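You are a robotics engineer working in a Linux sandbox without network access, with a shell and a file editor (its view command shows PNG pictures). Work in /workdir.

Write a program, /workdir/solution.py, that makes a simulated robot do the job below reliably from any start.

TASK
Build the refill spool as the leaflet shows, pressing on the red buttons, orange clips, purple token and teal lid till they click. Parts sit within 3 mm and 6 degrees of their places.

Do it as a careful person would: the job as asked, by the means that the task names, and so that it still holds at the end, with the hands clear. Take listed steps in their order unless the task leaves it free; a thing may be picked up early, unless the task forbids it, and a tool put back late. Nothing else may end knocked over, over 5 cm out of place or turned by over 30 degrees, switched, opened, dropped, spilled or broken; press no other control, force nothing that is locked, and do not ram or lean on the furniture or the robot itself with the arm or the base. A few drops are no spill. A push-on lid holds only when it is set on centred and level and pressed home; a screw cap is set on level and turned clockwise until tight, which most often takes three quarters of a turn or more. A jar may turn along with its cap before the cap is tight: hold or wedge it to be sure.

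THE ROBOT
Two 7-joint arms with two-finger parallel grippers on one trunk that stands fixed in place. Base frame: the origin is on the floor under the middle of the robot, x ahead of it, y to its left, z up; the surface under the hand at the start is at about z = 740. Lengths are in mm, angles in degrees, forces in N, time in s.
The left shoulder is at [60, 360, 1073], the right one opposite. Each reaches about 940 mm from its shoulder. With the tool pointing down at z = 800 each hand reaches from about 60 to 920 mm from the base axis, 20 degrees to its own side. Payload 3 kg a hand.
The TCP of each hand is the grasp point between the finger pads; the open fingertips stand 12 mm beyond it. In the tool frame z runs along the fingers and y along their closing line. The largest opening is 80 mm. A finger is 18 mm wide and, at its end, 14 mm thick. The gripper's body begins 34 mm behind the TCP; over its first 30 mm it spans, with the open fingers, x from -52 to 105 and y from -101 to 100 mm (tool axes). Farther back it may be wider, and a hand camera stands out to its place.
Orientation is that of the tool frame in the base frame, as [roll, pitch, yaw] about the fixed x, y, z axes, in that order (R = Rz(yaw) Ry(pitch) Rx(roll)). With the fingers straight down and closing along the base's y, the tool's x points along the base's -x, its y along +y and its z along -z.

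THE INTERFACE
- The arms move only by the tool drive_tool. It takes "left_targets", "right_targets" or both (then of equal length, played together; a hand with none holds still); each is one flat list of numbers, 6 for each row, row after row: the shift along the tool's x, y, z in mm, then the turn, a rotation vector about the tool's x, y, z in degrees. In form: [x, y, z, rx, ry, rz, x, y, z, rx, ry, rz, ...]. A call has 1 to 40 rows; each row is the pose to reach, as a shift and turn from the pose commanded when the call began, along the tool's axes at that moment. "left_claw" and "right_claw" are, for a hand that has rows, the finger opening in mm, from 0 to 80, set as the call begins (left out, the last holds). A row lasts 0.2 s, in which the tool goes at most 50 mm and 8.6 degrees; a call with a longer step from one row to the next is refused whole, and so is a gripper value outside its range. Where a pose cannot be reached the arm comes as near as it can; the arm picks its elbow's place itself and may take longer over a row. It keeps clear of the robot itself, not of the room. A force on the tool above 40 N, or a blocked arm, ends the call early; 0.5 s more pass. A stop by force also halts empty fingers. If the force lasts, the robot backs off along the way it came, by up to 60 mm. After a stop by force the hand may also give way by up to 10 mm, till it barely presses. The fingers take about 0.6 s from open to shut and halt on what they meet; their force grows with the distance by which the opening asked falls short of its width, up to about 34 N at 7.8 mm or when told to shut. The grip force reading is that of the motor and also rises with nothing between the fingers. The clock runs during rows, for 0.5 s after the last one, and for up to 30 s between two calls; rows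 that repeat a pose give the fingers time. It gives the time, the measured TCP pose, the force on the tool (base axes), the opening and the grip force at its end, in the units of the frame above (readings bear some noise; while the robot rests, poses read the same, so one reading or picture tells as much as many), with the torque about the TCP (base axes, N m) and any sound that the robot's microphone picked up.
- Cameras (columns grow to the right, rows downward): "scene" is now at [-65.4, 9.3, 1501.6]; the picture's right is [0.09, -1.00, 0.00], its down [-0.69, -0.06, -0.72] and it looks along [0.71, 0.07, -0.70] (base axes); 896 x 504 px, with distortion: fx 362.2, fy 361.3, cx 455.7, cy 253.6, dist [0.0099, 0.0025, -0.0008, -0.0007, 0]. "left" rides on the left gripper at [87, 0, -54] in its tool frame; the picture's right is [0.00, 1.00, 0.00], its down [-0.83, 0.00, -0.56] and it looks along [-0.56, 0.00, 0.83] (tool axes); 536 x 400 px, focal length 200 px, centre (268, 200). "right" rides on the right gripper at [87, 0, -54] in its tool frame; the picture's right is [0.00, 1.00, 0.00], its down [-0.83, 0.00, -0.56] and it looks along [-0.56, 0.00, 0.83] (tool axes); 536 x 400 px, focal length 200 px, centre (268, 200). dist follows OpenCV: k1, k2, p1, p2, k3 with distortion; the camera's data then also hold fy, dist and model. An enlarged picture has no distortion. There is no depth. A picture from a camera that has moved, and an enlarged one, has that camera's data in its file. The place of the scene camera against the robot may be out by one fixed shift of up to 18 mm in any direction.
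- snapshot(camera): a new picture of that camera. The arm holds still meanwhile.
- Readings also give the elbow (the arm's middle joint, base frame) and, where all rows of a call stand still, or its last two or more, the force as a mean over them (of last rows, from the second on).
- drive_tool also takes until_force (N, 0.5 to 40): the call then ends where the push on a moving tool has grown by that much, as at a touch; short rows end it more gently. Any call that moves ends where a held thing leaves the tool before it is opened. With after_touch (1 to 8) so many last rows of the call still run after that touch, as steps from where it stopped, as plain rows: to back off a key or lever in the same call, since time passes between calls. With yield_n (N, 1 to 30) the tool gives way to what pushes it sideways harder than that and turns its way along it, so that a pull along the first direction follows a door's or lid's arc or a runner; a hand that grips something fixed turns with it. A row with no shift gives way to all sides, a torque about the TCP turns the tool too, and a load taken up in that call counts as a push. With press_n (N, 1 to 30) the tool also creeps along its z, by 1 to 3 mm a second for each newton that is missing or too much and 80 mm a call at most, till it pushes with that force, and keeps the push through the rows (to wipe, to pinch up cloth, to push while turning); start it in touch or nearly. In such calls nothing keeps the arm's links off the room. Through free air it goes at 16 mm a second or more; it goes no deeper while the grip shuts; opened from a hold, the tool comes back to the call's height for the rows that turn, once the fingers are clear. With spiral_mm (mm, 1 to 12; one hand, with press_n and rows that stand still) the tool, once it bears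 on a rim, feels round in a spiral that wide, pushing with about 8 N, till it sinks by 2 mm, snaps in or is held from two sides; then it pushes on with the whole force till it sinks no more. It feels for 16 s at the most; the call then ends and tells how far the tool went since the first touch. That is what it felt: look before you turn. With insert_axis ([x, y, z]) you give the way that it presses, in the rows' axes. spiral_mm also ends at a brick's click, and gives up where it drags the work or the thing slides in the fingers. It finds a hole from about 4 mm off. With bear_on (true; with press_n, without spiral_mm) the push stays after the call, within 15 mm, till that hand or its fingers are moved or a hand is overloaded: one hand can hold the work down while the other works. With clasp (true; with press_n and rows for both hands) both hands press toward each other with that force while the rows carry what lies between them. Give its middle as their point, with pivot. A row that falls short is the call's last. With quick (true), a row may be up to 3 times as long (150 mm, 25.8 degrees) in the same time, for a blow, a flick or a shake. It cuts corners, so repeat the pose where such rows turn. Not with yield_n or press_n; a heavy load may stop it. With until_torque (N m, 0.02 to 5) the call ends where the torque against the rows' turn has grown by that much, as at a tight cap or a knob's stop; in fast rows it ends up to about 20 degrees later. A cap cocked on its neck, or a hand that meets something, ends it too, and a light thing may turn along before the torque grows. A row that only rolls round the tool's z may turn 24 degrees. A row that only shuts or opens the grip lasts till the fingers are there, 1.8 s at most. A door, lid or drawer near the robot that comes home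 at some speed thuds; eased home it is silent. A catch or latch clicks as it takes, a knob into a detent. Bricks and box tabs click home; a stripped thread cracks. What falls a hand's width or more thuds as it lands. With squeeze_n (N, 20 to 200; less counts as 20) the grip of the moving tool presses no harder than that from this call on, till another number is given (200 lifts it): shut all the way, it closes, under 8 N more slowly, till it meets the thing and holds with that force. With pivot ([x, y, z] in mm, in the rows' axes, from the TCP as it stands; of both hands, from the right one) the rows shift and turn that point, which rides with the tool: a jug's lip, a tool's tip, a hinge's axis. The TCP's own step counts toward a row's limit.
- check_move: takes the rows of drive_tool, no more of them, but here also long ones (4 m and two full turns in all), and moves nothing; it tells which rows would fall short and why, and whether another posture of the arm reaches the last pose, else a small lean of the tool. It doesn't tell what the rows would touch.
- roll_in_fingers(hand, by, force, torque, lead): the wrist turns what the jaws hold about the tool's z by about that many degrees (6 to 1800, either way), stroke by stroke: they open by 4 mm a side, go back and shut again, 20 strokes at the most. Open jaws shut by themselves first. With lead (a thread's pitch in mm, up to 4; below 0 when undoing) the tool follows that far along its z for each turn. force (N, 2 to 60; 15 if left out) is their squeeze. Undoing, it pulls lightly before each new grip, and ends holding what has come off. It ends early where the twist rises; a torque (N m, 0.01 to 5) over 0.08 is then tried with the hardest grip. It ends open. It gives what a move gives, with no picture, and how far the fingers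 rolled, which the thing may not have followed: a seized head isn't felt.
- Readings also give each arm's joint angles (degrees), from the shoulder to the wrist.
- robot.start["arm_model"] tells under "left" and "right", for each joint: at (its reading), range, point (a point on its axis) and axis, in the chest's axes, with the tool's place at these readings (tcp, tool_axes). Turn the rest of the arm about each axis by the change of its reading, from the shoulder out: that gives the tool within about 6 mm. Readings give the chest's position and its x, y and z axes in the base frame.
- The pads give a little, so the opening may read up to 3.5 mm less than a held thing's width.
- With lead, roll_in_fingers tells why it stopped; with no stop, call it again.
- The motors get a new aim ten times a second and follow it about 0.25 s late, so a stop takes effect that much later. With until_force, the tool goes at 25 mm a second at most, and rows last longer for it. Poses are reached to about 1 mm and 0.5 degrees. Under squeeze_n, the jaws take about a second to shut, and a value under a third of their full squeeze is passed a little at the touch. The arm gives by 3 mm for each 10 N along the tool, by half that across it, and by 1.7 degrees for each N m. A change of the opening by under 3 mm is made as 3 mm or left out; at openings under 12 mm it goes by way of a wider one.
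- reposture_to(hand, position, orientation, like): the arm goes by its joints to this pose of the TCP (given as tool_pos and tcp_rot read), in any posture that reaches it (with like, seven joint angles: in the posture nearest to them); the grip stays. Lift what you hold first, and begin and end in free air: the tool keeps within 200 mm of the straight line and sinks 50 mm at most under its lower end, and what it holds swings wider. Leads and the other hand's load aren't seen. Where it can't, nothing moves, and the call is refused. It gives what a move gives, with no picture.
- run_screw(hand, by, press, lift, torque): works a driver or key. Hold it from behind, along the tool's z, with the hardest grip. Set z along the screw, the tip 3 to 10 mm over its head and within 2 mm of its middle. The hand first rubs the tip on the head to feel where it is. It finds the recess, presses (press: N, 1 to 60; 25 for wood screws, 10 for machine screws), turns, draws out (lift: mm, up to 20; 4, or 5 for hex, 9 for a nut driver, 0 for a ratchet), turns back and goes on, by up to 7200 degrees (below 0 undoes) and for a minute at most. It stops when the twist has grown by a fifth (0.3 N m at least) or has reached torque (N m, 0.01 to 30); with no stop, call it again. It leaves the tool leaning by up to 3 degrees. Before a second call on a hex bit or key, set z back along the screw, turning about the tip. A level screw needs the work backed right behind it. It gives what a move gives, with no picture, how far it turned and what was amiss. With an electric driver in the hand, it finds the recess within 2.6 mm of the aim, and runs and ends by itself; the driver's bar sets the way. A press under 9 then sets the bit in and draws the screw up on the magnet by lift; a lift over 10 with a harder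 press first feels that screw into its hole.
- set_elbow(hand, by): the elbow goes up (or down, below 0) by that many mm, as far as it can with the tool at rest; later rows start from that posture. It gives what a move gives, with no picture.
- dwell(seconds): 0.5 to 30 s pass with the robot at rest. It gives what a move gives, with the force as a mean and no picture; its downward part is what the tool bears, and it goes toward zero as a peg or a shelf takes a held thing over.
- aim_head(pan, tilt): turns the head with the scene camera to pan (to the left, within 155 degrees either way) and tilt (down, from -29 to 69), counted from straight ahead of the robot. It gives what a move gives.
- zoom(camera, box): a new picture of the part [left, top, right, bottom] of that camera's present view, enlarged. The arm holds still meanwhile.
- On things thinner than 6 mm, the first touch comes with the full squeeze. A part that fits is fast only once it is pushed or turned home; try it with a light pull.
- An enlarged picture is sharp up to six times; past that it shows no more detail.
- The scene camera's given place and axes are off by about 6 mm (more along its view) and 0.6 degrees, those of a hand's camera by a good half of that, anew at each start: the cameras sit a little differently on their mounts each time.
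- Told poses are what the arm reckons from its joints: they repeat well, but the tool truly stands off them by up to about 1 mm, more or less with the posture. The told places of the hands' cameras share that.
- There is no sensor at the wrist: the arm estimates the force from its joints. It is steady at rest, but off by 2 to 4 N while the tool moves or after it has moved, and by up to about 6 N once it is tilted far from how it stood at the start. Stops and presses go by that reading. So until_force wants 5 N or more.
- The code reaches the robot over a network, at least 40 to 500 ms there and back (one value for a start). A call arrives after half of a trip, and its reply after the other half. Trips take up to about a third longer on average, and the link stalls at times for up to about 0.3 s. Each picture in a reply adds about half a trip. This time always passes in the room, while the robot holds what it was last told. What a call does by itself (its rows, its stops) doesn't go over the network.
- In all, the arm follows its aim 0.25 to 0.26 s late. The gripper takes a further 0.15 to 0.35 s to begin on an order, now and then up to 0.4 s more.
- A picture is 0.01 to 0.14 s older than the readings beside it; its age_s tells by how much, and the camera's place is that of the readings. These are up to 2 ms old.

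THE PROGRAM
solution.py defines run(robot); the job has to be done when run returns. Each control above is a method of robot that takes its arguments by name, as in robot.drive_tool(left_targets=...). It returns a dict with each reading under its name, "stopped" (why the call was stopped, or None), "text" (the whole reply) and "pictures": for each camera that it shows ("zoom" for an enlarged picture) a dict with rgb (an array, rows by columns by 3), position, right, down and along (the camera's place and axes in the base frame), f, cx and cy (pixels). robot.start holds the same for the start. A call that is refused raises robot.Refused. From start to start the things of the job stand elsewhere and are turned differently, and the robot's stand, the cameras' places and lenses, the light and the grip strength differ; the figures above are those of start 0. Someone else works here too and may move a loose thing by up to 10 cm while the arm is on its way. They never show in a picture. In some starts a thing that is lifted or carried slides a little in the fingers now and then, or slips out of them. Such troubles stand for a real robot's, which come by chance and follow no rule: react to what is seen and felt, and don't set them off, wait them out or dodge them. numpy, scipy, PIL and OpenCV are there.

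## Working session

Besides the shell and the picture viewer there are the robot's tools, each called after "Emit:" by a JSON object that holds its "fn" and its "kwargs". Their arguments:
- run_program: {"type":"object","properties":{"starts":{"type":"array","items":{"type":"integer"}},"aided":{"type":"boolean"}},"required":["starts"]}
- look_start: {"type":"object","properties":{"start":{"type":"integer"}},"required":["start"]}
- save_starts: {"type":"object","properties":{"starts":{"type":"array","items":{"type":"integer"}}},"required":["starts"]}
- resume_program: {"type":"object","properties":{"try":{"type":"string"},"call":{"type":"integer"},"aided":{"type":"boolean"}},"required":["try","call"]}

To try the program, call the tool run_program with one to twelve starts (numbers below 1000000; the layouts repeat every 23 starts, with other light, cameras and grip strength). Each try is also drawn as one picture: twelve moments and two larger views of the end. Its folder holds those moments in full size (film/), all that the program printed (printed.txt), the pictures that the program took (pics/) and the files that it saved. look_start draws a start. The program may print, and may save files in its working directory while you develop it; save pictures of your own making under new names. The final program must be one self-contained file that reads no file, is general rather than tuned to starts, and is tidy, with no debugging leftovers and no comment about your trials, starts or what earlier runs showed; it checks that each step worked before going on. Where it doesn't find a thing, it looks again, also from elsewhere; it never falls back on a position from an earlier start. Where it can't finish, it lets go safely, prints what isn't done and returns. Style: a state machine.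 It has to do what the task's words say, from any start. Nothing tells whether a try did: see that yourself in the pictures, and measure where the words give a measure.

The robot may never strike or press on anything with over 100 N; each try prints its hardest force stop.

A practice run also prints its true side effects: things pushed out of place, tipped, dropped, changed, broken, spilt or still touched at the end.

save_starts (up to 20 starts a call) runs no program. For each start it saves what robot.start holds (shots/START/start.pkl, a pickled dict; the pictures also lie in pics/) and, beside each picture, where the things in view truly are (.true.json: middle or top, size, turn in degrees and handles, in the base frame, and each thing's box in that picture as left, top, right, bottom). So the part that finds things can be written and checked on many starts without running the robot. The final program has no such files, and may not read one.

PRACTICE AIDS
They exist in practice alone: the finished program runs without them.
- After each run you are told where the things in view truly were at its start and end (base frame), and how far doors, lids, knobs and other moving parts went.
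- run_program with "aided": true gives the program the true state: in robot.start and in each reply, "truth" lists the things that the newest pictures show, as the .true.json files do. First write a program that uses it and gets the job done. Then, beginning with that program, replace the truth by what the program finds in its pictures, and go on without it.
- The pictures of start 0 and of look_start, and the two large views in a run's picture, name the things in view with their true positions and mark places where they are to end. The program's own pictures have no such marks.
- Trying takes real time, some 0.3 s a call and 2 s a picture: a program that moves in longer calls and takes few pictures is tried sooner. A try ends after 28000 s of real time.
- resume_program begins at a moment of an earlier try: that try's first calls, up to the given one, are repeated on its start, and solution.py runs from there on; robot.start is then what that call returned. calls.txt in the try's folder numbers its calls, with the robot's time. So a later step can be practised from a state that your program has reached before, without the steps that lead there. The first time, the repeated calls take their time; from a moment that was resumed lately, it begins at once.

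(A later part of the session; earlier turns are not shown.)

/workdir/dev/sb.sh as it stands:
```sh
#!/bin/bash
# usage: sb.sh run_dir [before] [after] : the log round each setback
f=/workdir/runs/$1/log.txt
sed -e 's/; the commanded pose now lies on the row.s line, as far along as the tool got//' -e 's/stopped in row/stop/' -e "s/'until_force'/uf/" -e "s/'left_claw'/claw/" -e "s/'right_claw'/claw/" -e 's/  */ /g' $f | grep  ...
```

```bash
cd /workdir; for k in 30 31 32 33; do echo "--- $k"; grep -h "DROP\|leads\|recognise\|SETBACK\|plan: State.PICK.*seat=False" runs/024_start$k/log.txt | grep -v "no way\|did not get" | sed 's/np.float64//g; s/  */ /g' | cut -c1-210 | head -42; done
```

```text
--- 30
 plan: State.PICK lock button [635.09 23.86 740. 0. ] right grip(255,0,0) w15 lean 0+0 -> [605. -30. 740. 0.] seat=False cost 0.0 (2.3s)
 plan: State.PICK post flange [821.38 106.76 740. -94.51] left grip(180,-0,-40) w6 lean 0+0 -> [725. 45. 740. -64.51] seat=False cost 1.1 
DROP hub stave at [-44.79 9.83 76.9 ] k 22
 SETBACK test drop
 leads: [[660.0, 33.0, 814.0], [644.0, 64.0, 766.0], [697.0, 20.0, 824.0]] 
 recognise: at [660.24 32.53 814. ] -> None (3.0s)
 recognise: at [643.77 63.98 766. ] -> None 
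 recognise: at [697.39 19.85 824. ] -> None (2.9s)
 recognise: at [689.96 28.78 766.9 ] -> [740.03 16.38 752.98 493.85 -74.02 -61.65] tilt 96 mid [725.42 34.22 753.2 ] q [(0.62), (0.46), (0.88)] proud inf (2.8s)
--- 31
 plan: State.PICK lock button [604.29 32.55 740.4 0. ] left grip(105,0,0) w15 lean 0+0 -> [590. -15. 740.4 0. ] seat=False cost 0.0 (2.5s)
 plan: State.PICK lock button [628.4 109.52 740.4 0. ] left grip(120,0,0) w15 lean 0+0 -> [590. 135. 740.4 0. ] seat=False cost 0.0 (1.1s)
 plan: State.PICK post flange [759.6 106.35 740.4 -79.05] left grip(180,-0,-40) w6 lean 0+0 -> [710. 60. 740.4 -64.05] seat=False cost 0.2 
DROP hub stave at [89. 35.85 66.1 ] k 19
 SETBACK test drop
 leads: [[804.0, 140.0, 762.0], [956.0, 81.0, 762.0], [1008.0, 61.0, 762.0]] 
 recognise: at [804.03 139.82 762.4 ] -> [798.38 135.32 753.58 197.08 -29.15 85.87] tilt 91 mid [820.06 142.59 750.54] q [(0.48), (0.74), (0.59)] proud inf (3.2s)
 plan: State.PICK hub stave [798.38 135.32 753.58 197.08] left grip(-178.3137343876815,-9,-0) w54 lean 5+55 -> [620. 420. 740.4 300. ] seat=False cost 0.0 
 leads: [[593.0, 426.0, 762.0], [839.0, 341.0, 762.0], [956.0, 82.0, 762.0]] 
 recognise: at [592.59 426.02 762.4 ] -> [596.51 454.14 754.36 123.85 76.22 48.71] tilt 90 mid [608.88 434.9 751.41] q [(0.61), (0.67), (0.77)] proud inf (2.9s)
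 plan: State.PICK hub stave [596.51 454.14 754.36 123.85] left grip(-361.28389556227654,-9,0) w54 lean 50-85 -> [650. 495. 740.4 150. ] seat=False cost 0.0 
 leads: [[634.0, 487.0, 762.0], [665.0, 515.0, 762.0], [840.0, 342.0, 762.0]] 
 recognise: at [634.41 487.15 762.4 ] -> [643.67 496.85 740.73 150.1 -0.18 0.05] tilt 0 mid [646.09 495.54 763.63] q [(0.56), (0.82), (0.62)] proud inf (3.1s)
DROP hub stave at [38.8 73.63 77.5 ] k 22
 SETBACK test drop
 leads: [[681.0, 123.0, 824.0], [956.0, 82.0, 762.0], [839.0, 342.0, 762.0]] 
 recognise: at [680.87 122.72 824.4 ] -> None (3.1s)
 recognise: at [955.64 82.3 762.4 ] -> None (3.0s)
 recognise: at [839.22 341.65 762.4 ] -> None 
 recognise: at [743.21 76.74 767.3 ] -> [745.65 134.49 744.63 43.68 0.1 0.27] tilt 0 mid [743.75 132.53 767.54] q [(0.84), (0.75), (0.6)] proud inf (3.1s)
 plan: State.PICK hub stave [745.65 134.49 744.63 43.68] left grip(-0.0002870687626881363,-3,-0) w54 lean 0+0 -> [635. 510. 740.4 150. ] seat=False cost 0.0 
 SETBACK a part has slipped out of the left hand
 leads: [[680.0, 70.0, 824.0], [685.0, 34.0, 824.0], [669.0, 114.0, 804.0]] 
 recognise: at [680.11 70.43 824.4 ] -> None (2.7s)
 recognise: at [684.69 34. 824.4 ] -> None (2.9s)
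 recognise: at [669.03 113.97 804.4 ] -> None (3.0s)
 recognise: at [742.65 76.93 767.3 ] -> [744.98 77.45 790.08 318.92 178.58 -26.64] tilt 179 mid [742.49 76.53 767.16] q [(0.67), (0.89), (0.77)] proud inf (3.0s)
 plan: State.PICK hub stave [744.98 77.45 790.08 318.92] left grip(-564.8199656283364,-3,0) w15 lean -15+80 -> [650. 390. 740.4 270. ] seat=False cost 0.0 
 leads: [[659.0, 366.0, 762.0], [841.0, 340.0, 762.0], [957.0, 63.0, 762.0]] 
 recognise: at [658.82 366.33 762.4 ] -> [664.47 351.96 748.71 427.87 -82.44 38.45] tilt 91 mid [674.29 372.69 751.09] q [(0.53), (0.86), (0.75)] proud inf (2.9s)
 plan: State.PICK hub stave [664.47 351.96 748.71 427.87] left grip(-362.9306594237486,3,-0) w54 lean -15+75 -> [620. 420. 740.4 120. ] seat=False cost 0.0 
 leads: [[619.0, 415.0, 762.0], [840.0, 340.0, 762.0], [957.0, 64.0, 762.0]] 
 recognise: at [618.78 415.04 762.4 ] -> [621.37 419.11 740.99 482.05 0.01 -0.22] tilt 0 mid [622.75 416.76 763.9 ] q [(0.78), (0.68), (0.84)] proud inf (3.2s)
 SETBACK the refill coil has slid in the fingers
DROP lock button at [-40.04 -44.99 78.6 ] k 21
 SETBACK test drop
 leads: [[663.0, 23.0, 800.0], [1048.0, -107.0, 746.0], [1044.0, 189.0, 746.0]] 
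 recognise: at [663.06 22.95 800.4 ] -> [661.15 23.62 794.54 300. -2.02 4.24] tilt 5 mid [661.63 23.85 801.02] q [(1.0), (0.66), (1.0)] proud inf 
 plan: State.PICK lock button [661.15 23.62 794.54 300. ] left grip(-270.01510880912645,0,0) w15 lean -5+5 -> [665. -75. 740.4 0. ] seat=False cost 0.0 (2.0s)
 leads: [[667.0, -75.0, 746.0], [1048.0, -107.0, 746.0], [1041.0, 191.0, 746.0]] 
 recognise: at [666.81 -75.25 746.4 ] -> [666.52 -74.83 740.49 0. -0.08 0.09] tilt 0 mid [666.53 -74.82 746.99] q [(1.0), (1.0), (0.99)] proud inf (1.1s)
DROP lock button at [-70.5 -58.25 72. ] k 11
--- 32
 plan: State.PICK post flange [ 773.77 109.3 740.7 -102.19] left grip(180,-0,-40) w6 lean 0+0 -> [710. 45. 740.7 -72.19] seat=False cost 0.4 (1.5s)
DROP hub stave at [-11.71 47.03 79.4 ] k 24
 SETBACK test drop
 leads: [[668.0, 133.0, 767.0], [790.0, 338.0, 763.0], [985.0, 139.0, 763.0]] 
 recognise: at [668.5 132.54 766.7 ] -> [676.68 114.13 754.78 426.78 -94. 34.08] tilt 100 mid [684.38 135.83 753.53] q [(0.7), (0.84), (0.92)] proud inf (3.4s)
 plan: State.PICK hub stave [676.68 114.13 754.78 426.78] left grip(-356.1338633973755,3,0) w54 lean -30+90 -> [695. 210. 740.7 90. ] seat=False cost 0.0 
 leads: [[697.0, 205.0, 763.0], [789.0, 338.0, 763.0], [984.0, 139.0, 763.0]] 
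 recognise: at [696.92 204.52 762.7 ] -> [694.02 207.66 741.1 90.55 -0.11 -0.08] tilt 0 mid [694.02 204.93 764. ] q [(0.81), (0.83), (0.95)] proud inf (3.2s)
DROP hub stave at [55.45 68.02 77.2 ] k 18
 SETBACK test drop
 leads: [[696.0, 103.0, 825.0], [985.0, 139.0, 763.0], [790.0, 338.0, 763.0]] 
 recognise: at [696.39 102.59 824.7 ] -> None (3.1s)
 recognise: at [984.57 139.13 762.7 ] -> None (3.1s)
 recognise: at [789.61 338.24 762.7 ] -> None 
 recognise: at [743.47 56.03 767.6 ] -> [762.87 111.94 745.03 398.23 0.08 0.25] tilt 0 mid [760.79 110.2 767.94] q [(0.83), (0.94), (0.67)] proud inf (3.4s)
 plan: State.PICK hub stave [762.87 111.94 745.03 398.23] left grip(-360.00027291796584,-3,-0) w54 lean 0+0 -> [695. 195. 740.7 120. ] seat=False cost 0.0 
DROP lock button at [-47.11 -33.27 80.7 ] k 21
 SETBACK test drop
 leads: [[663.0, 1.0, 801.0], [1038.0, -25.0, 747.0], [1024.0, 237.0, 747.0]] 
 recognise: at [662.93 0.77 800.7 ] -> [661.83 0.98 794.5 0. -2.72 -1.08] tilt 3 mid [661.7 1.28 800.99] q [(0.79), (0.97), (0.87)] proud inf 
 plan: State.PICK lock button [661.83 0.98 794.5 0. ] left grip(-254.9913679986201,-0,0) w15 lean 0+0 -> [605. 135. 740.7 0. ] seat=False cost 0.0 (2.3s)
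DROP lock button at [-48.93 -25.86 81. ] k 21
 SETBACK test drop
 leads: [[658.0, 16.0, 801.0], [1038.0, -25.0, 747.0], [1024.0, 237.0, 747.0]] 
 recognise: at [658.41 16.3 800.7 ] -> [657.3 16.57 794.59 0. -0.92 0.04] tilt 1 mid [657.31 16.68 801.09] q [(0.99), (0.99), (0.99)] proud inf 
 plan: State.PICK lock button [657.3 16.57 794.59 0. ] left grip(75.00158366759757,0,0) w15 lean 0+0 -> [650. -90. 740.7 30. ] seat=False cost 0.0 (2.0s)
 SETBACK the fingers met something over the lock button
 leads: [[659.0, 16.0, 801.0], [1037.0, -25.0, 747.0], [1024.0, 237.0, 747.0]] 
 recognise: at [658.56 16.28 800.7 ] -> [657.25 16.48 794.37 0. -0.84 0.5 ] tilt 1 mid [657.31 16.58 800.87] q [(0.98), (0.98), (0.98)] proud inf 
 plan: State.PICK lock button [657.25 16.48 794.37 0. ] left grip(30.00358428335342,0,0) w15 lean 0+0 -> [665. 210. 740.7 90. ] seat=False cost 0.0 (2.1s)
DROP drier sleeve at [-1.7 55.51 81.6 ] k 22
 SETBACK test drop
 leads: [[756.0, 184.0, 769.0]] 
 recognise: at [756.18 183.61 768.7 ] -> [754.76 183.22 801.16 0. 179.81 6.25] tilt 180 mid [754.77 183.17 770.21] q [(0.79), (0.97), (0.86)] proud inf (1.4s)
 plan: State.PICK drier sleeve [754.76 183.22 801.16 0. ] left grip(-266.01724251756275,0,-0) w56 lean -40+105 -> [800. 255. 740.7 330. ] seat=False cost 0.0 (2.4s)
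 leads: [[804.0, 259.0, 769.0]] 
 recognise: at [803.83 258.77 768.7 ] -> [790.89 229.76 766.17 180. -78.37 37.78] tilt 87 mid [804.31 257.6 767.79] q [(0.77), (0.76), (0.93)] proud inf (1.2s)
 plan: State.PICK drier sleeve [790.89 229.76 766.17 180. ] left grip(-115.95799765277198,-3,-5) w56 lean -20+85 -> [725. 285. 740.7 180. ] seat=False cost 0.0 (1.4s)
 leads: [[731.0, 286.0, 769.0]] 
 recognise: at [730.55 285.98 768.7 ] -> [723.67 283.44 741.19 0. -0.15 0.24] tilt 0 mid [723.8 283.52 772.14] q [(0.9), (0.92), (0.91)] proud inf (1.2s)
 plan: State.PICK silica gel cartridge [921.24 393.69 740.7 0. ] left grip(0,0,0) w42 lean 30+0 -> [815. 390. 740.7 0. ] seat=False cost 27.8 
DROP purple token at [-88.77 -69.11 69.4 ] k 19
--- 33
 plan: State.PICK lock button [622.31 2.31 740.1 0. ] right grip(255,0,0) w15 lean 0+0 -> [590. -15. 740.1 0. ] seat=False cost 0.0 (2.5s)
 plan: State.PICK lock button [624.5 46.43 740.1 0. ] left grip(105,0,0) w15 lean 0+0 -> [620. -45. 740.1 0. ] seat=False cost 0.0 
 plan: State.PICK post flange [783.36 130.96 740.1 -91.43] left grip(180,-0,-40) w6 lean 0+0 -> [710. 60. 740.1 -61.43] seat=False cost 0.4 
DROP hub stave at [-46.59 56.92 77.1 ] k 18
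 SETBACK test drop
 leads: [[666.0, 120.0, 766.0], [630.0, 76.0, 766.0], [931.0, 239.0, 762.0]] 
 recognise: at [665.84 119.67 766.1 ] -> [663.61 118.34 744.23 580.36 0.1 -0.15] tilt 0 mid [665.66 120.1 767.14] q [(0.67), (0.9), (0.76)] proud inf (3.1s)
 plan: State.PICK hub stave [663.61 118.34 744.23 580.36] left grip(-809.9999735753154,-3,-0) w15 lean 0+0 -> [635. 495. 740.1 240. ] seat=False cost 0.0 
DROP hub stave at [ 46.73 131.31 14.6 ] k 17
 SETBACK test drop
 leads: [[755.0, 197.0, 762.0], [931.0, 243.0, 762.0], [855.0, 359.0, 762.0]] 
 recognise: at [755.41 197.03 762.1 ] -> [755.87 193.46 740.55 276.61 -0.05 0.5 ] tilt 1 mid [755.76 196.24 763.44] q [(0.94), (0.89), (0.9)] proud inf (3.1s)
 plan: State.PICK hub stave [722.39 439.41 740.1 263.64] left grip(-90,-1,0) w15 lean 0+0 -> [710. 420. 740.1 308.64] seat=False cost 2.3 
DROP collar flange at [ 40.09 -151.25 77. ] k 6
 SETBACK test drop
 leads: [[767.0, -89.0, 748.0], [767.0, 42.0, 794.0], [643.0, 9.0, 792.0]] 
 recognise: at [767.08 -89.29 748.1 ] -> [750.66 -88.04 765.36 263.11 15.97 4.48] tilt 17 mid [751.28 -90.24 773.03] q [(0.85), (0.94), (0.87)] proud inf (2.7s)
 plan: State.PICK collar flange [750.66 -88.04 765.36 263.11] right grip(-330.30559144007054,2,1) w58 lean -10+15 -> [ 755. -150. 740.1 210. ] seat=False cost 0.0 
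 leads: [[745.0, -150.0, 746.0], [647.0, 5.0, 792.0], [767.0, 43.0, 794.0]] 
 recognise: at [ 745.13 -149.53 746.1 ] -> [ 754.32 -150.45 740.17 210.54 0.07 0.01] tilt 0 mid [ 754.32 -150.46 748.17] q [(0.93), (0.84), (0.91)] proud inf (2.7s)
DROP lock button at [-51.34 -44.76 76.9 ] k 18
 SETBACK test drop
 leads: [[659.0, 21.0, 800.0], [999.0, 99.0, 746.0], [1026.0, 84.0, 746.0]] 
 recognise: at [659.34 20.73 800.1 ] -> [658.69 21.72 794.13 300. -0.7 -0.13] tilt 1 mid [658.68 21.79 800.63] q [(0.99), (0.98), (0.97)] proud inf 
 plan: State.PICK lock button [658.69 21.72 794.13 300. ] left grip(-555.0003347899906,-0,0) w15 lean 0+0 -> [635. -90. 740.1 300. ] seat=False cost 0.0 (2.5s)
DROP lock button at [35.77 37.67 81.3 ] k 24
 SETBACK test drop
 leads: [[738.0, 89.0, 808.0], [999.0, 99.0, 746.0], [1026.0, 84.0, 746.0]] 
 recognise: at [737.59 88.6 808.1 ] -> [745.61 89.93 793.92 330. -0.7 1.08] tilt 1 mid [745.73 90.01 800.42] q [(0.99), (0.93), (0.98)] proud inf (1.1s)
 plan: State.PICK lock button [745.61 89.93 793.92 330. ] left grip(-270.005882933802,0,0) w15 lean 0+0 -> [710. 210. 740.1 30. ] seat=False cost 0.0 (2.1s)
DROP silica gel cartridge at [ 0.7 0.35 94.6 ] k 25
 SETBACK test drop
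 leads: [[687.0, 58.0, 836.0]] 
 recognise: at [687.13 58.44 836.1 ] -> None (1.1s)
 recognise: at [707.11 60.17 784.1 ] -> None 
 leads: [[726.0, 72.0, 836.0]] 
 recognise: at [725.67 72.17 836.1 ] -> None (1.1s)
 leads: [[697.0, 80.0, 836.0]] 
 recognise: at [697.4 79.56 836.1 ] -> None 
 leads: [[690.0, 51.0, 836.0]] 
 leads: [[726.0, 72.0, 836.0]] 
 leads: [[697.0, 80.0, 836.0]] 
```

```bash
cd /workdir; W=250 P="passed its limit" dev/sb.sh 024_start31 22 16 | head -60
```

```text
 locate: spool q0.65 [706.67 61.53 740.4 -65.12] d [-0.51 -0.09 0. 0.19] 
 leads: [[622.0, -79.0, 746.0], [1048.0, -107.0, 746.0], [1044.0, 189.0, 746.0]] 
 vantages: right [[577.0, -53.0, 896.0, 150.0, 0.0], [596.0, -124.0, 896.0, 240.0, 0.0], [667.0, -105.0, 896.0, 330.0, 0.0]] 
 #681 t1296 r n16 {claw: 80.0} [576.6 -52.5 895.4] yaw149.8 F [ 1.2 0.5 -0.4] w 79.6 el1333 
 #683 t1300 r n15 {claw: 80.0} [ 596.2 -122.9 895.6] yaw-120.2 F [ 1. -0.9 -0.5] w 79.6 el1337 
 #685 t1305 r n15 {claw: 80.0} [ 666.8 -104.5 896. ] yaw-30.0 F [ 1.4 -1.1 -0.5] w 79.6 el1284 
 recognise: at [621.78 -78.8 746.4 ] -> [620.14 -77.99 753.26 0. 180.49 -4.41] tilt 179 mid [620.14 -77.93 746.76] q [np.float64(0.64), np.float64(1.0), np.float64(0.99)] proud inf (1.2s)
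== survey #686 t1305 
 #687 t1311 r n23 [ 380.2 -550.2 1000.1] yaw-180.0 F [ 1.1 -0.2 1.1] w 79.6 el1390 
 #688 t1313 r n0 {'hand': 'right', 'position': [380.0, -550.0, 1000.0], 'orientation': [180, 0, 180], 'like': [-12, -27, -20, 156, -12, 50, -22]} [ 380.4 -550.7 999.7] yaw-180.0 F [ 0.5 -0.3 0.9] w 79.6 el1390 
== plan #690 t1313 
 plan: State.PICK lock button [620.14 -77.99 753.26 0. ] left grip(42.205101398482384,0,0) w15 lean 50-80 -> [ 665. -135. 740.4 60. ] seat=False cost 0.0 (2.3s)
== pick #690 t1313 lock button
 #691 t1322 l n23 {claw: 31.0} [617.5 -81.3 891.2] yaw42.4 F [ 0.9 1.8 -0.8] w 30.8 el1240 
 #692 t1324 l n5 [616.9 -81.2 832.1] yaw42.4 F [ 1.9 1.4 -0.4] w 30.8 el1209 
 #693 t1325 l n5 [616.8 -80.9 777.8] yaw42.4 F [ 1.2 1.8 -1.7] w 30.8 el1175 
 #694 t1327 l n6 {uf: 8} [616.3 -81.5 756.9] yaw42.4 F [ 1.1 1.8 -1.4] w 30.8 el1160 
 #695 t1328 l n1 {claw: 0.0} [616.3 -81.4 757. ] yaw42.4 F [ 1.1 1.8 -1.4] w 13.8 el1160 
== set_down #695 t1328 lock button
 route: lift [31. 35. 43. 52. 60. 69. 74. 74. 74.] len 65 of 65 
 #696 t1330 l n4 [616.2 -81.5 775.2] yaw42.4 F [ 1.3 0.9 -2.2] w 13.8 el1173 
 #697 t1335 l n17 [ 663.4 -126.2 817.4] yaw102.6 F [0.2 1.7 0.1] w 13.8 el1174 
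 #698 t1336 l n5 [ 663.3 -126. 788.6] yaw103.2 F [-0.9 -0.8 1.9] w 13.8 el1156 heard: pop stop 4 (left hand): the force on the tool passed its limit at 50 N (the readings are from after the stop); the commanded pose is now the measured one
 SETBACK the left hand was stopped: stop 4 (left hand): the force on the tool passed its limit at 50 N (the readings are from after the stop); the commanded pose is now the measured one
== recover #698 t1336 lock button
 #699 t1337 r n0 {'seconds': 0.5} [ 379.9 -550.3 1000.2] yaw-180.0 F [ 1. -1.1 0.7] w 79.6 el1390 
 #700 t1338 r n0 {'seconds': 0.5} [ 379.9 -550.3 1000.2] yaw-180.0 F [ 0.8 -1. 0.8] w 79.6 el1390 
== set_down #700 t1338 lock button
 route: lift [73. 73. 73. 73. 73. 73. 73. 73. 73.] len 15 of 15 
 #701 t1340 l n4 [ 663.8 -125.1 816.3] yaw102.5 F [-0.4 1.7 -0.3] w 13.8 el1175 
 #702 t1342 l n14 [ 663.3 -131.9 817.1] yaw102.6 F [ 0.4 -0.3 -0.1] w 13.8 el1058 
 SETBACK the left hand did not get where it was sent
== recover #702 t1342 lock button
 #703 t1344 r n0 {'seconds': 0.5} [ 380. -550.1 1000.2] yaw-180.0 F [ 0.6 -0.8 0.5] w 79.6 el1390 
 #704 t1345 r n0 {'seconds': 0.5} [ 380. -550.1 1000.2] yaw-180.0 F [ 0.6 -0.7 0.4] w 79.6 el1390 
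== set_down #704 t1345 lock button
 route: lift [73. 73. 73. 73. 73. 73. 73. 73. 73.] len 9 of 9 
 #705 t1346 l n3 [ 663.1 -131.8 816.8] yaw102.6 F [ 0.6 0.1 -0.3] w 13.8 el1053 
 #706 t1347 l n9 [ 662.7 -130.5 816.9] yaw102.6 F [ 0.3 -0.4 -0.7] w 13.8 el1053 
 SETBACK the left hand did not get where it was sent
```

```bash
cd /workdir; W=200 P="SETBACK a part has slipped" dev/sb.sh 024_start31 10 0 | head -14; grep -n -A12 "DROP silica" runs/024_start33/log.txt | grep "zoom\|==" | head; grep -A32 "DROP silica" runs/024_start33/log.txt | grep "zoom" | head -10;  grep -B14 "recognise: at .689.96" runs/024_start30/log.txt | grep zoom;  grep -B14 "recognise: at .660.24" runs/024_start30/log.txt | grep zoom
```

```text
== fit #279 t549 hub stave
 route: lift [15. 15. 15. 15. 15. 32. 64. 77. 80.] len 259 of 244 
 #280 t551 l n4 [667.5 308.7 791.6] yaw21.9 F [ 0.5 0.5 -1.9] w 15.4 el1282 
 #281 t556 l n18 [744.2 77.1 856.6] yaw116.0 F [ 0.9 1.2 -0.7] w 15.4 el1211 
 stayed: q0.59
 stayed: q0.48
 locate: spool q0.96 [709.25 59.67 740.4 -63.85] d [ 0.01 -0.56 0. 0.06] 
 #284 t558 l n4 [744.4 76.3 856.3] yaw116.0 F [ 1.2 1. -0.7] w 15.4 el1211 
 #285 t559 l n4 [744.6 76.6 842.8] yaw116.0 F [ 1. 1. -1.3] w 15.4 el1205 
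 #286 t562 l n33 {uf: 10} [744.4 76.5 820.8] yaw116.0 F [1.1 0.8 0.1] w 0.0 el1193 stop 12 (left hand): the held thing left the tool; the commanded pose is now the measured one
 SETBACK a part has slipped out of the left hand
1134-== recover #651 t1057 silica gel cartridge
1138-== survey #654 t1060 silica gel cartridge
1139-== search #654 t1060 
1141-    #656 zoom scene [199, 180, 434, 312]
1142-    #657 zoom scene [416, 183, 641, 310]
    #656 zoom scene [199, 180, 434, 312]
    #657 zoom scene [416, 183, 641, 310]
    #659 zoom left [196, 146, 339, 252]
    #660 zoom left [183, 90, 365, 225]
    #662 zoom left [197, 146, 339, 252]
    #663 zoom left [200, 116, 362, 237]
    #665 zoom left [197, 146, 339, 252]
    #666 zoom left [184, 124, 340, 241]
    #670 zoom left [197, 145, 339, 251]
    #129 zoom left [195, 146, 340, 254]
    #130 zoom left [167, 71, 373, 225]
    #132 zoom left [194, 144, 339, 253]
    #133 zoom left [209, 113, 382, 242]
    #135 zoom left [195, 144, 341, 253]
    #136 zoom left [191, 144, 341, 256]
    #96 zoom left [195, 145, 341, 253]
    #97 zoom left [183, 43, 386, 194]
    #99 zoom left [195, 145, 341, 253]
    #100 zoom left [233, 121, 381, 231]
    #102 zoom left [195, 144, 340, 253]
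    #103 zoom left [191, 151, 319, 246]
```

```bash
cd /workdir; wc -l src/*.py; cat src/10_basics.py src/20_parts.py
```

```text
  103 src/10_basics.py
  252 src/20_parts.py
  387 src/30_vision.py
  228 src/40_arm.py
  409 src/50_bench.py
  454 src/60_job.py
 1833 total
"""Build the refill spool as its leaflet shows.

A state machine takes the parts in the leaflet's order. Each part is found with the
scene camera, measured with a hand camera, carried to the spool, felt into its place,
pressed where it has to click, and checked. Lengths are in mm, angles in degrees.
"""
from contextlib import suppress
from copy import copy
from dataclasses import dataclass, field
from enum import Enum, auto
from itertools import product

import cv2
import numpy as np
from scipy.spatial.transform import Rotation

UP = np.array([0.0, 0.0, 1.0])
WORK_AREA = np.array([[500, -480], [1050, 660]])    # corners of what the hands can get at


class Setback(Exception):
    """Something did not go as planned; the job looks again and makes a new plan."""


# ---------------------------------------------------------------- geometry

def vec(*values):
    return np.array(values, float)


def norm(vectors):
    return np.linalg.norm(vectors, axis=-1)


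def heading(angle):
    return vec(np.cos(np.radians(angle)), np.sin(np.radians(angle)), 0)


def bearing(vector):
    return np.degrees(np.arctan2(vector[1], vector[0]))


def wrap(angle, period=360):
    return (angle + period / 2) % period - period / 2


def spin(yaw):
    cos, sin, _ = heading(yaw)
    return np.array([[cos, -sin, 0], [sin, cos, 0], [0, 0, 1]])


def turn(rotvec):
    return cv2.Rodrigues(np.radians(np.asarray(rotvec, float)))[0]


def turn_between(first, second):
    return Rotation.from_matrix(first.T @ second).as_rotvec(degrees=True)


def pose(x, y, z, yaw=0.0):
    """A part's pose: the middle of its underside, its yaw, and its tilt about x and y."""
    return vec(x, y, z, yaw, 0, 0)


def attitude(at):
    return turn([at[4], at[5], 0]) @ spin(at[3])


def place(points, at):
    """Points of a part's own frame in the base frame."""
    return points @ attitude(at).T + at[:3]


def compose(at, relative):
    """A pose in the frame of an upright one, in the base frame."""
    tilt = spin(at[3])[:2, :2] @ relative[4:]
    return vec(*(at[:3] + spin(at[3]) @ relative[:3]), at[3] + relative[3], *tilt)


def relative_to(at, other):
    return compose(pose(0, 0, 0, -at[3]), other - pose(*at[:3]))


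def tool_axes(yaw, lean=0.0):
    """Fingers down, camera toward yaw; a lean swings the fingers toward the camera's side."""
    return spin(yaw) @ np.diag([1.0, -1.0, -1.0]) @ turn([0, lean, 0])


def adjust(misses, values, prior, spread, scale):
    """Robust least squares: the values, within about spread of prior, that miss the least."""
    free = np.flatnonzero(spread)
    pull = 1 / np.asarray(spread, float)[free] ** 2
    values = values.copy()
    for _ in range(4):
        miss = misses(values)
        slope = np.column_stack([(misses(values + step) - miss) * 1e3
                                 for step in np.eye(len(values))[free] / 1e3])
        weighted = slope.T / (scale ** 2 + miss ** 2)
        values[free] -= np.linalg.solve(weighted @ slope + np.diag(pull),
                                        weighted @ miss + pull * (values - prior)[free])
    return values


# ---------------------------------------------------------------- the parts

# Weights of red, green and blue under which an edge of that colour is a step of about 1.
TINTS = {
    "white": vec(1, 0, 0) / 60,
    "dark": vec(0, 0, -1) / 30,
    "black": vec(-1, -1, -1) / 60,
    "red": vec(2, -1, -1) / 80,
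    "orange": vec(1, 0, -1) / 40,
    "teal": vec(-1, 4, -3) / 90,
    "purple": vec(1, -2, 1) / 60,
}
QUARTERS = (0, 90, 180, 270)
DIAGONALS = (45, 135, 225, 315)
ALL_ROUND = tuple(range(0, 360, 15))


def ring(radius, z=0.0, count=48):
    return np.array([radius * heading(a) + z * UP for a in np.arange(count) * 360 / count])


def turned(*profile):
    return np.vstack([ring(radius, z) for radius, z in profile])


def block(xs, ys, zs):
    return np.array(list(product(xs, ys, zs)), float)


def tube(inner, outer, top):
    return [(x, y, 0.55 * (outer - inner), top) for x, y, _ in ring((inner + outer) / 2, 0, 32)]


def mark(tint, points, outward, facing=UP):
    """Rows of a point on an edge, the way that its tint falls, its face's normal, and the tint."""
    return np.hstack(np.broadcast_arrays(points, outward, facing, TINTS[tint]))


def round_mark(tint, radius, centre, count, hole=False, facing=UP):
    outward = ring(1, 0, count)
    return mark(tint, centre + radius * outward, -outward if hole else outward, facing)


def box_mark(tint, length, width, centre, yaw=0.0, hole=False):
    outward = np.repeat(ring(1, 0, 4), 6, axis=0)
    along = np.cross(UP, outward) * np.tile(np.linspace(-0.75, 0.75, 6), 4)[:, None]
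    points = (outward + along) * (length / 2, width / 2, 0)
    return mark(tint, points @ spin(yaw).T + centre, outward @ spin(yaw + 180 * hole).T)


@dataclass(frozen=True)
class Grip:
    """A way to hold a part, in its own frame; the fingers close square to yaw."""
    yaw: float
    width: float
    tips: float
    x: float = 0.0
    y: float = 0.0
    cost: float = 0.0


def wall_grips(angles, radius, width, tips):
    return [Grip(angle + side, width, tips, *(radius * heading(angle))[:2])
            for angle in angles for side in (-90, 90)]


@dataclass(eq=False)
class Kind:
    name: str
    colours: tuple
    solids: list              # convex pieces, as their corners
    columns: list             # (x, y, radius, top) of upright cylinders that cover it
    grips: list
    entry: float              # height over its seat at which it meets what guides it
    deep_grips: list = None   # safer ones that serve only to move it about the table
    outline: str = None       # tint of its outline, where that is sharp
    marks: list = field(default_factory=list)
    symmetry: float = 0       # turn after which it looks the same; 0 if it is round
    oblong: bool = False      # whether its outline shows how it is turned
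    release: float = 0        # height over its seat at which the fingers have to let go
    press_radius: float = 0   # how far from its middle the fingertips can press on it
    clicks: bool = False

    def __post_init__(self):
        self.corners = np.vstack(self.solids)
        self.middle = (self.corners.min(0) + self.corners.max(0)) / 2
        self.height = self.corners[:, 2].max()
        self.radius = norm(self.corners[:, :2]).max()
        self.large = self.radius > 50
        self.pressed = self.clicks or self.release > 0
        self.span = norm(self.corners - self.middle).max()
        self.deep_grips = self.deep_grips or self.grips
        self.marks = np.vstack([np.empty((0, 12)), *self.marks])


def pin_hole(tint):
    return round_mark(tint, 3.3, 0.3 * UP, 24, hole=True, facing=-UP)


def stave_piece(first, last):
    return np.array([radius * heading(angle) + (-40, 0, z) for radius in (33.3, 47.1)
                     for angle in np.linspace(first, last, 3) for z in (0, 45.8)])


PLATE = turned((88, 0), (88, 4))
PLATE_MARKS = [round_mark("white", 88, 3.3 * UP, 96)] + [
    round_mark("white", 6.2, 66 * heading(a) + 4 * UP, 16, hole=True) for a in DIAGONALS]
CLIP_FRAME = block((-7.55, 7.55), (-13.2, 13.2), [0])     # printed round a clip's seat
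BETWEEN_PINS = [angle + off for angle in DIAGONALS for off in (0, -15, 15)]

BASE = Kind(
    "post flange", ("white",),
    solids=[PLATE] + [block((37, 43), (-7, 7), (4, 62)) @ spin(a) for a in QUARTERS],
    columns=[(0, 0, 88, 4)] + [(*(40 * heading(a))[:2], 7, 62) for a in QUARTERS],
    marks=PLATE_MARKS + [round_mark("white", 25.75, 4 * UP, 24, hole=True)],
    grips=wall_grips(QUARTERS, 40, 6, 28), symmetry=90, entry=0)
STAVE = Kind(
    "hub stave", ("dark",), outline="dark",
    solids=[stave_piece(a, a + 13.9) for a in np.arange(5) * 13.9 - 34.75],
    columns=[(*(40 * heading(a) - (40, 0, 0))[:2], 7.5, 46) for a in range(-28, 29, 8)],
    marks=[box_mark("black", 6.5, 14.7, 45.8 * UP)] * 2,
    grips=[Grip(side, 15, tips, -0.6, cost=cost)
           for side in (-90, 90) for tips, cost in ((24, 0), (33, 2))],
    symmetry=360, oblong=True, entry=58)
COIL = Kind(
    "refill coil", ("purple", "white"), outline="purple",
    solids=[turned((76, 0), (77.5, 1.5), (77.5, 42.5), (76, 44))], columns=[(0, 0, 78, 44)],
    marks=[round_mark("purple", 50.5, 44 * UP, 96, hole=True)] + [
        box_mark("white", 26, 9, 64 * heading(a) + 44 * UP, a)[np.r_[6:12, 18:24]]
        for a in DIAGONALS],
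    grips=wall_grips(BETWEEN_PINS, 62.7, 30.5, 26), symmetry=90, entry=46, release=22,
    press_radius=63)
COLLAR = Kind(
    "collar flange", ("white",),
    solids=[PLATE, turned((29, 4), (29, 16))], columns=[(0, 0, 88, 4)] + tube(24, 29, 16),
    marks=PLATE_MARKS + [
        round_mark("white", 3.4, 40 * heading(a) + 4 * UP, 8, hole=True) for a in QUARTERS] + [
        box_mark("orange", 15.1, 26.4, vec(x, 0, 4)) for x in (-73, 73)] + [
        box_mark("orange", 12, 23.3, vec(x, 0, 4), hole=True) for x in (-73, 73)] + [
        round_mark("white", 13.15, vec(0, -70, 4), 16, hole=True),
        round_mark("white", 11.85, vec(0, -70, 4), 16)],
    grips=[Grip(a, 58, 6) for a in BETWEEN_PINS], symmetry=360, entry=12)
BUTTON = Kind(
    "lock button", ("red",), outline="red",
    solids=[turned((7.5, 0), (7.5, 11), (5.5, 13))], columns=[(0, 0, 7.5, 13)],
    marks=[pin_hole("red")],
    grips=[Grip(a, 15, 2.5) for a in ALL_ROUND], entry=8, clicks=True)
SLEEVE = Kind(
    "drier sleeve", ("teal",), outline="teal",
    solids=[turned((25.3, 0), (25.3, 52)), turned((28, 52), (28, 61.2), (27.3, 61.9))],
    columns=tube(22.5, 28, 62),
    grips=[Grip(a, 56, 54.5) for a in ALL_ROUND], deep_grips=[Grip(a, 56, 46) for a in ALL_ROUND],
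    entry=52)
CARTRIDGE = Kind(
    "silica gel cartridge", ("orange", "white"),
    solids=[turned((21.5, 0), (21.5, 41), (20.8, 41.7)), turned((7, 41), (7, 52), (6, 53))],
    columns=[(0, 0, 21.1, 41), (0, 0, 7, 53)],
    marks=[mark("orange", ring(21.3, z, 64), way * UP, ring(1, 0, 64)) for z, way in ((5, -1), (36.2, 1))]
    + [round_mark("white", 21.2, 41.3 * UP, 32), round_mark("white", 6.1, 53 * UP, 16),
       round_mark("orange", 20, 0 * UP, 48, facing=-UP)],
    grips=[Grip(a, 14, 43.5) for a in ALL_ROUND], deep_grips=[Grip(a, 42, 22) for a in ALL_ROUND],
    entry=59, release=26)
LID = Kind(
    "vented lid", ("teal",), outline="teal",
    solids=[turned((21.5, 0), (21.5, 4)), turned((28, 4), (28, 12), (27, 13))], columns=[(0, 0, 28, 13)],
    marks=[round_mark("teal", 1.9, 9 * heading(a) + 13 * UP, 6, hole=True)
           for a in range(0, 360, 60)],
    grips=[Grip(a, 56, 5) for a in ALL_ROUND], deep_grips=[Grip(a, 56, 2.5) for a in ALL_ROUND],
    symmetry=60, entry=4, clicks=True)
TOKEN = Kind(
    "purple token", ("purple",), outline="purple",
    solids=[turned((12.1, 0), (12.1, 8.2), (10.1, 10.2))], columns=[(0, 0, 12, 10)],
    marks=[pin_hole("purple")],
    grips=[Grip(a, 24, 2.5) for a in ALL_ROUND], entry=6, clicks=True)
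CLIP = Kind(
    "strand clip", ("orange",), outline="red",
    solids=[block((-5.8, 5.8), (-11.8, 11.8), (0.2, 7))] + [
        block((-5.8, 5.8), (side, 11.8 * side), (6, 12.8)) for side in (-1, 1)],
    marks=[pin_hole("red")] + [
        mark("red", block(np.linspace(-5, 5, 12), [side], [12.8]), vec(0, -side, 0)) for side in (-1, 1)],
    columns=[(0, y, 7.5, 13) for y in (-6, 0, 6)],
    grips=[Grip(a, 12 if a % 180 else 24, 2.5) for a in QUARTERS],
    symmetry=180, oblong=True, entry=6, clicks=True)

# The leaflet's steps: each kind with its seats, in the frame of the post flange.
LEAFLET = [
    (STAVE, [pose(*(40 * heading(a))[:2], 4, a) for a in QUARTERS]),
    (COIL, [pose(0, 0, 4)]),
    (COLLAR, [pose(0, 0, 50)]),
    (BUTTON, [pose(*(40 * heading(a))[:2], 54) for a in QUARTERS]),
    (SLEEVE, [pose(0, 0, 14)]),
    (CARTRIDGE, [pose(0, 0, 17.5)]),
    (LID, [pose(0, 0, 72)]),
    (TOKEN, [pose(0, -70, 54)]),
    (CLIP, [pose(-73, 0, 54), pose(73, 0, 54)]),
]


@dataclass(eq=False)
class Part:
    kind: Kind
    at: np.ndarray

    def solids(self):
        return [place(solid, self.at) for solid in self.kind.solids]

    def middle(self):
        return place(self.kind.middle, self.at)

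    def tilt(self):
        return abs(wrap(norm(self.at[4:])))

    def columns(self):
        if self.tilt() > 5:
            corners, middle = place(self.kind.corners, self.at), self.middle()[:2]
            return np.array([(*middle, norm(corners[:, :2] - middle).max(), corners[:, 2].max())])
        own = np.array(self.kind.columns, float)
        tops = place(own[:, [0, 1, 3]], self.at)
        return np.c_[tops[:, :2], own[:, 2], tops[:, 2]]

    def level_grips(self):
        """The grips that close along a level line, however the part lies or leans."""
        kind, axes = self.kind, attitude(self.at)
        lines = [(heading(grip.yaw + 90), grip.width,
                  vec(grip.x, grip.y, grip.tips + 6) if kind.large else kind.middle)
                 for grip in kind.deep_grips]
        if not kind.large:
            lines += [(line, np.ptp(kind.corners @ line), kind.middle)
                      for line in (UP, -UP, heading(90), heading(-90))]
        bottom = place(kind.corners, self.at)[:, 2].min()
        for line, width, point in lines:
            slope = abs((axes @ line)[2])
            sink = min(6, place(point, self.at)[2] - bottom - 2)
            x, y, tips = point - sink * axes[2]
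            if slope < 0.45:
                yield Grip(bearing(axes @ line) - 90 - self.at[3], width, tips, x, y, 150 * slope ** 2)


def assembly(fitted):
    """The post flange with the parts that are fitted to it, as one kind to look for."""
    parts = [Part(BASE, pose(0, 0, 0))] + fitted
    kinds = [part.kind for part in parts]
    marks = [np.c_[place(part.kind.marks[:, :3], part.at),
                   part.kind.marks[:, 3:6] @ spin(part.at[3]).T, part.kind.marks[:, 6:]]
             for part in parts if part.kind in (BASE, COLLAR)]
    pins = [turned((3, 50), (3, 60.7), (1.7, 62))[::3] + 40 * heading(a) for a in QUARTERS]
    pins_stand_out = COIL in kinds and COLLAR not in kinds
    return Kind("spool", ("white",), solids=pins, outline="white" if pins_stand_out else None,
                columns=np.vstack([part.columns() for part in parts]), marks=marks,
                grips=[], entry=0, symmetry=360 if COLLAR in kinds else 90)
```

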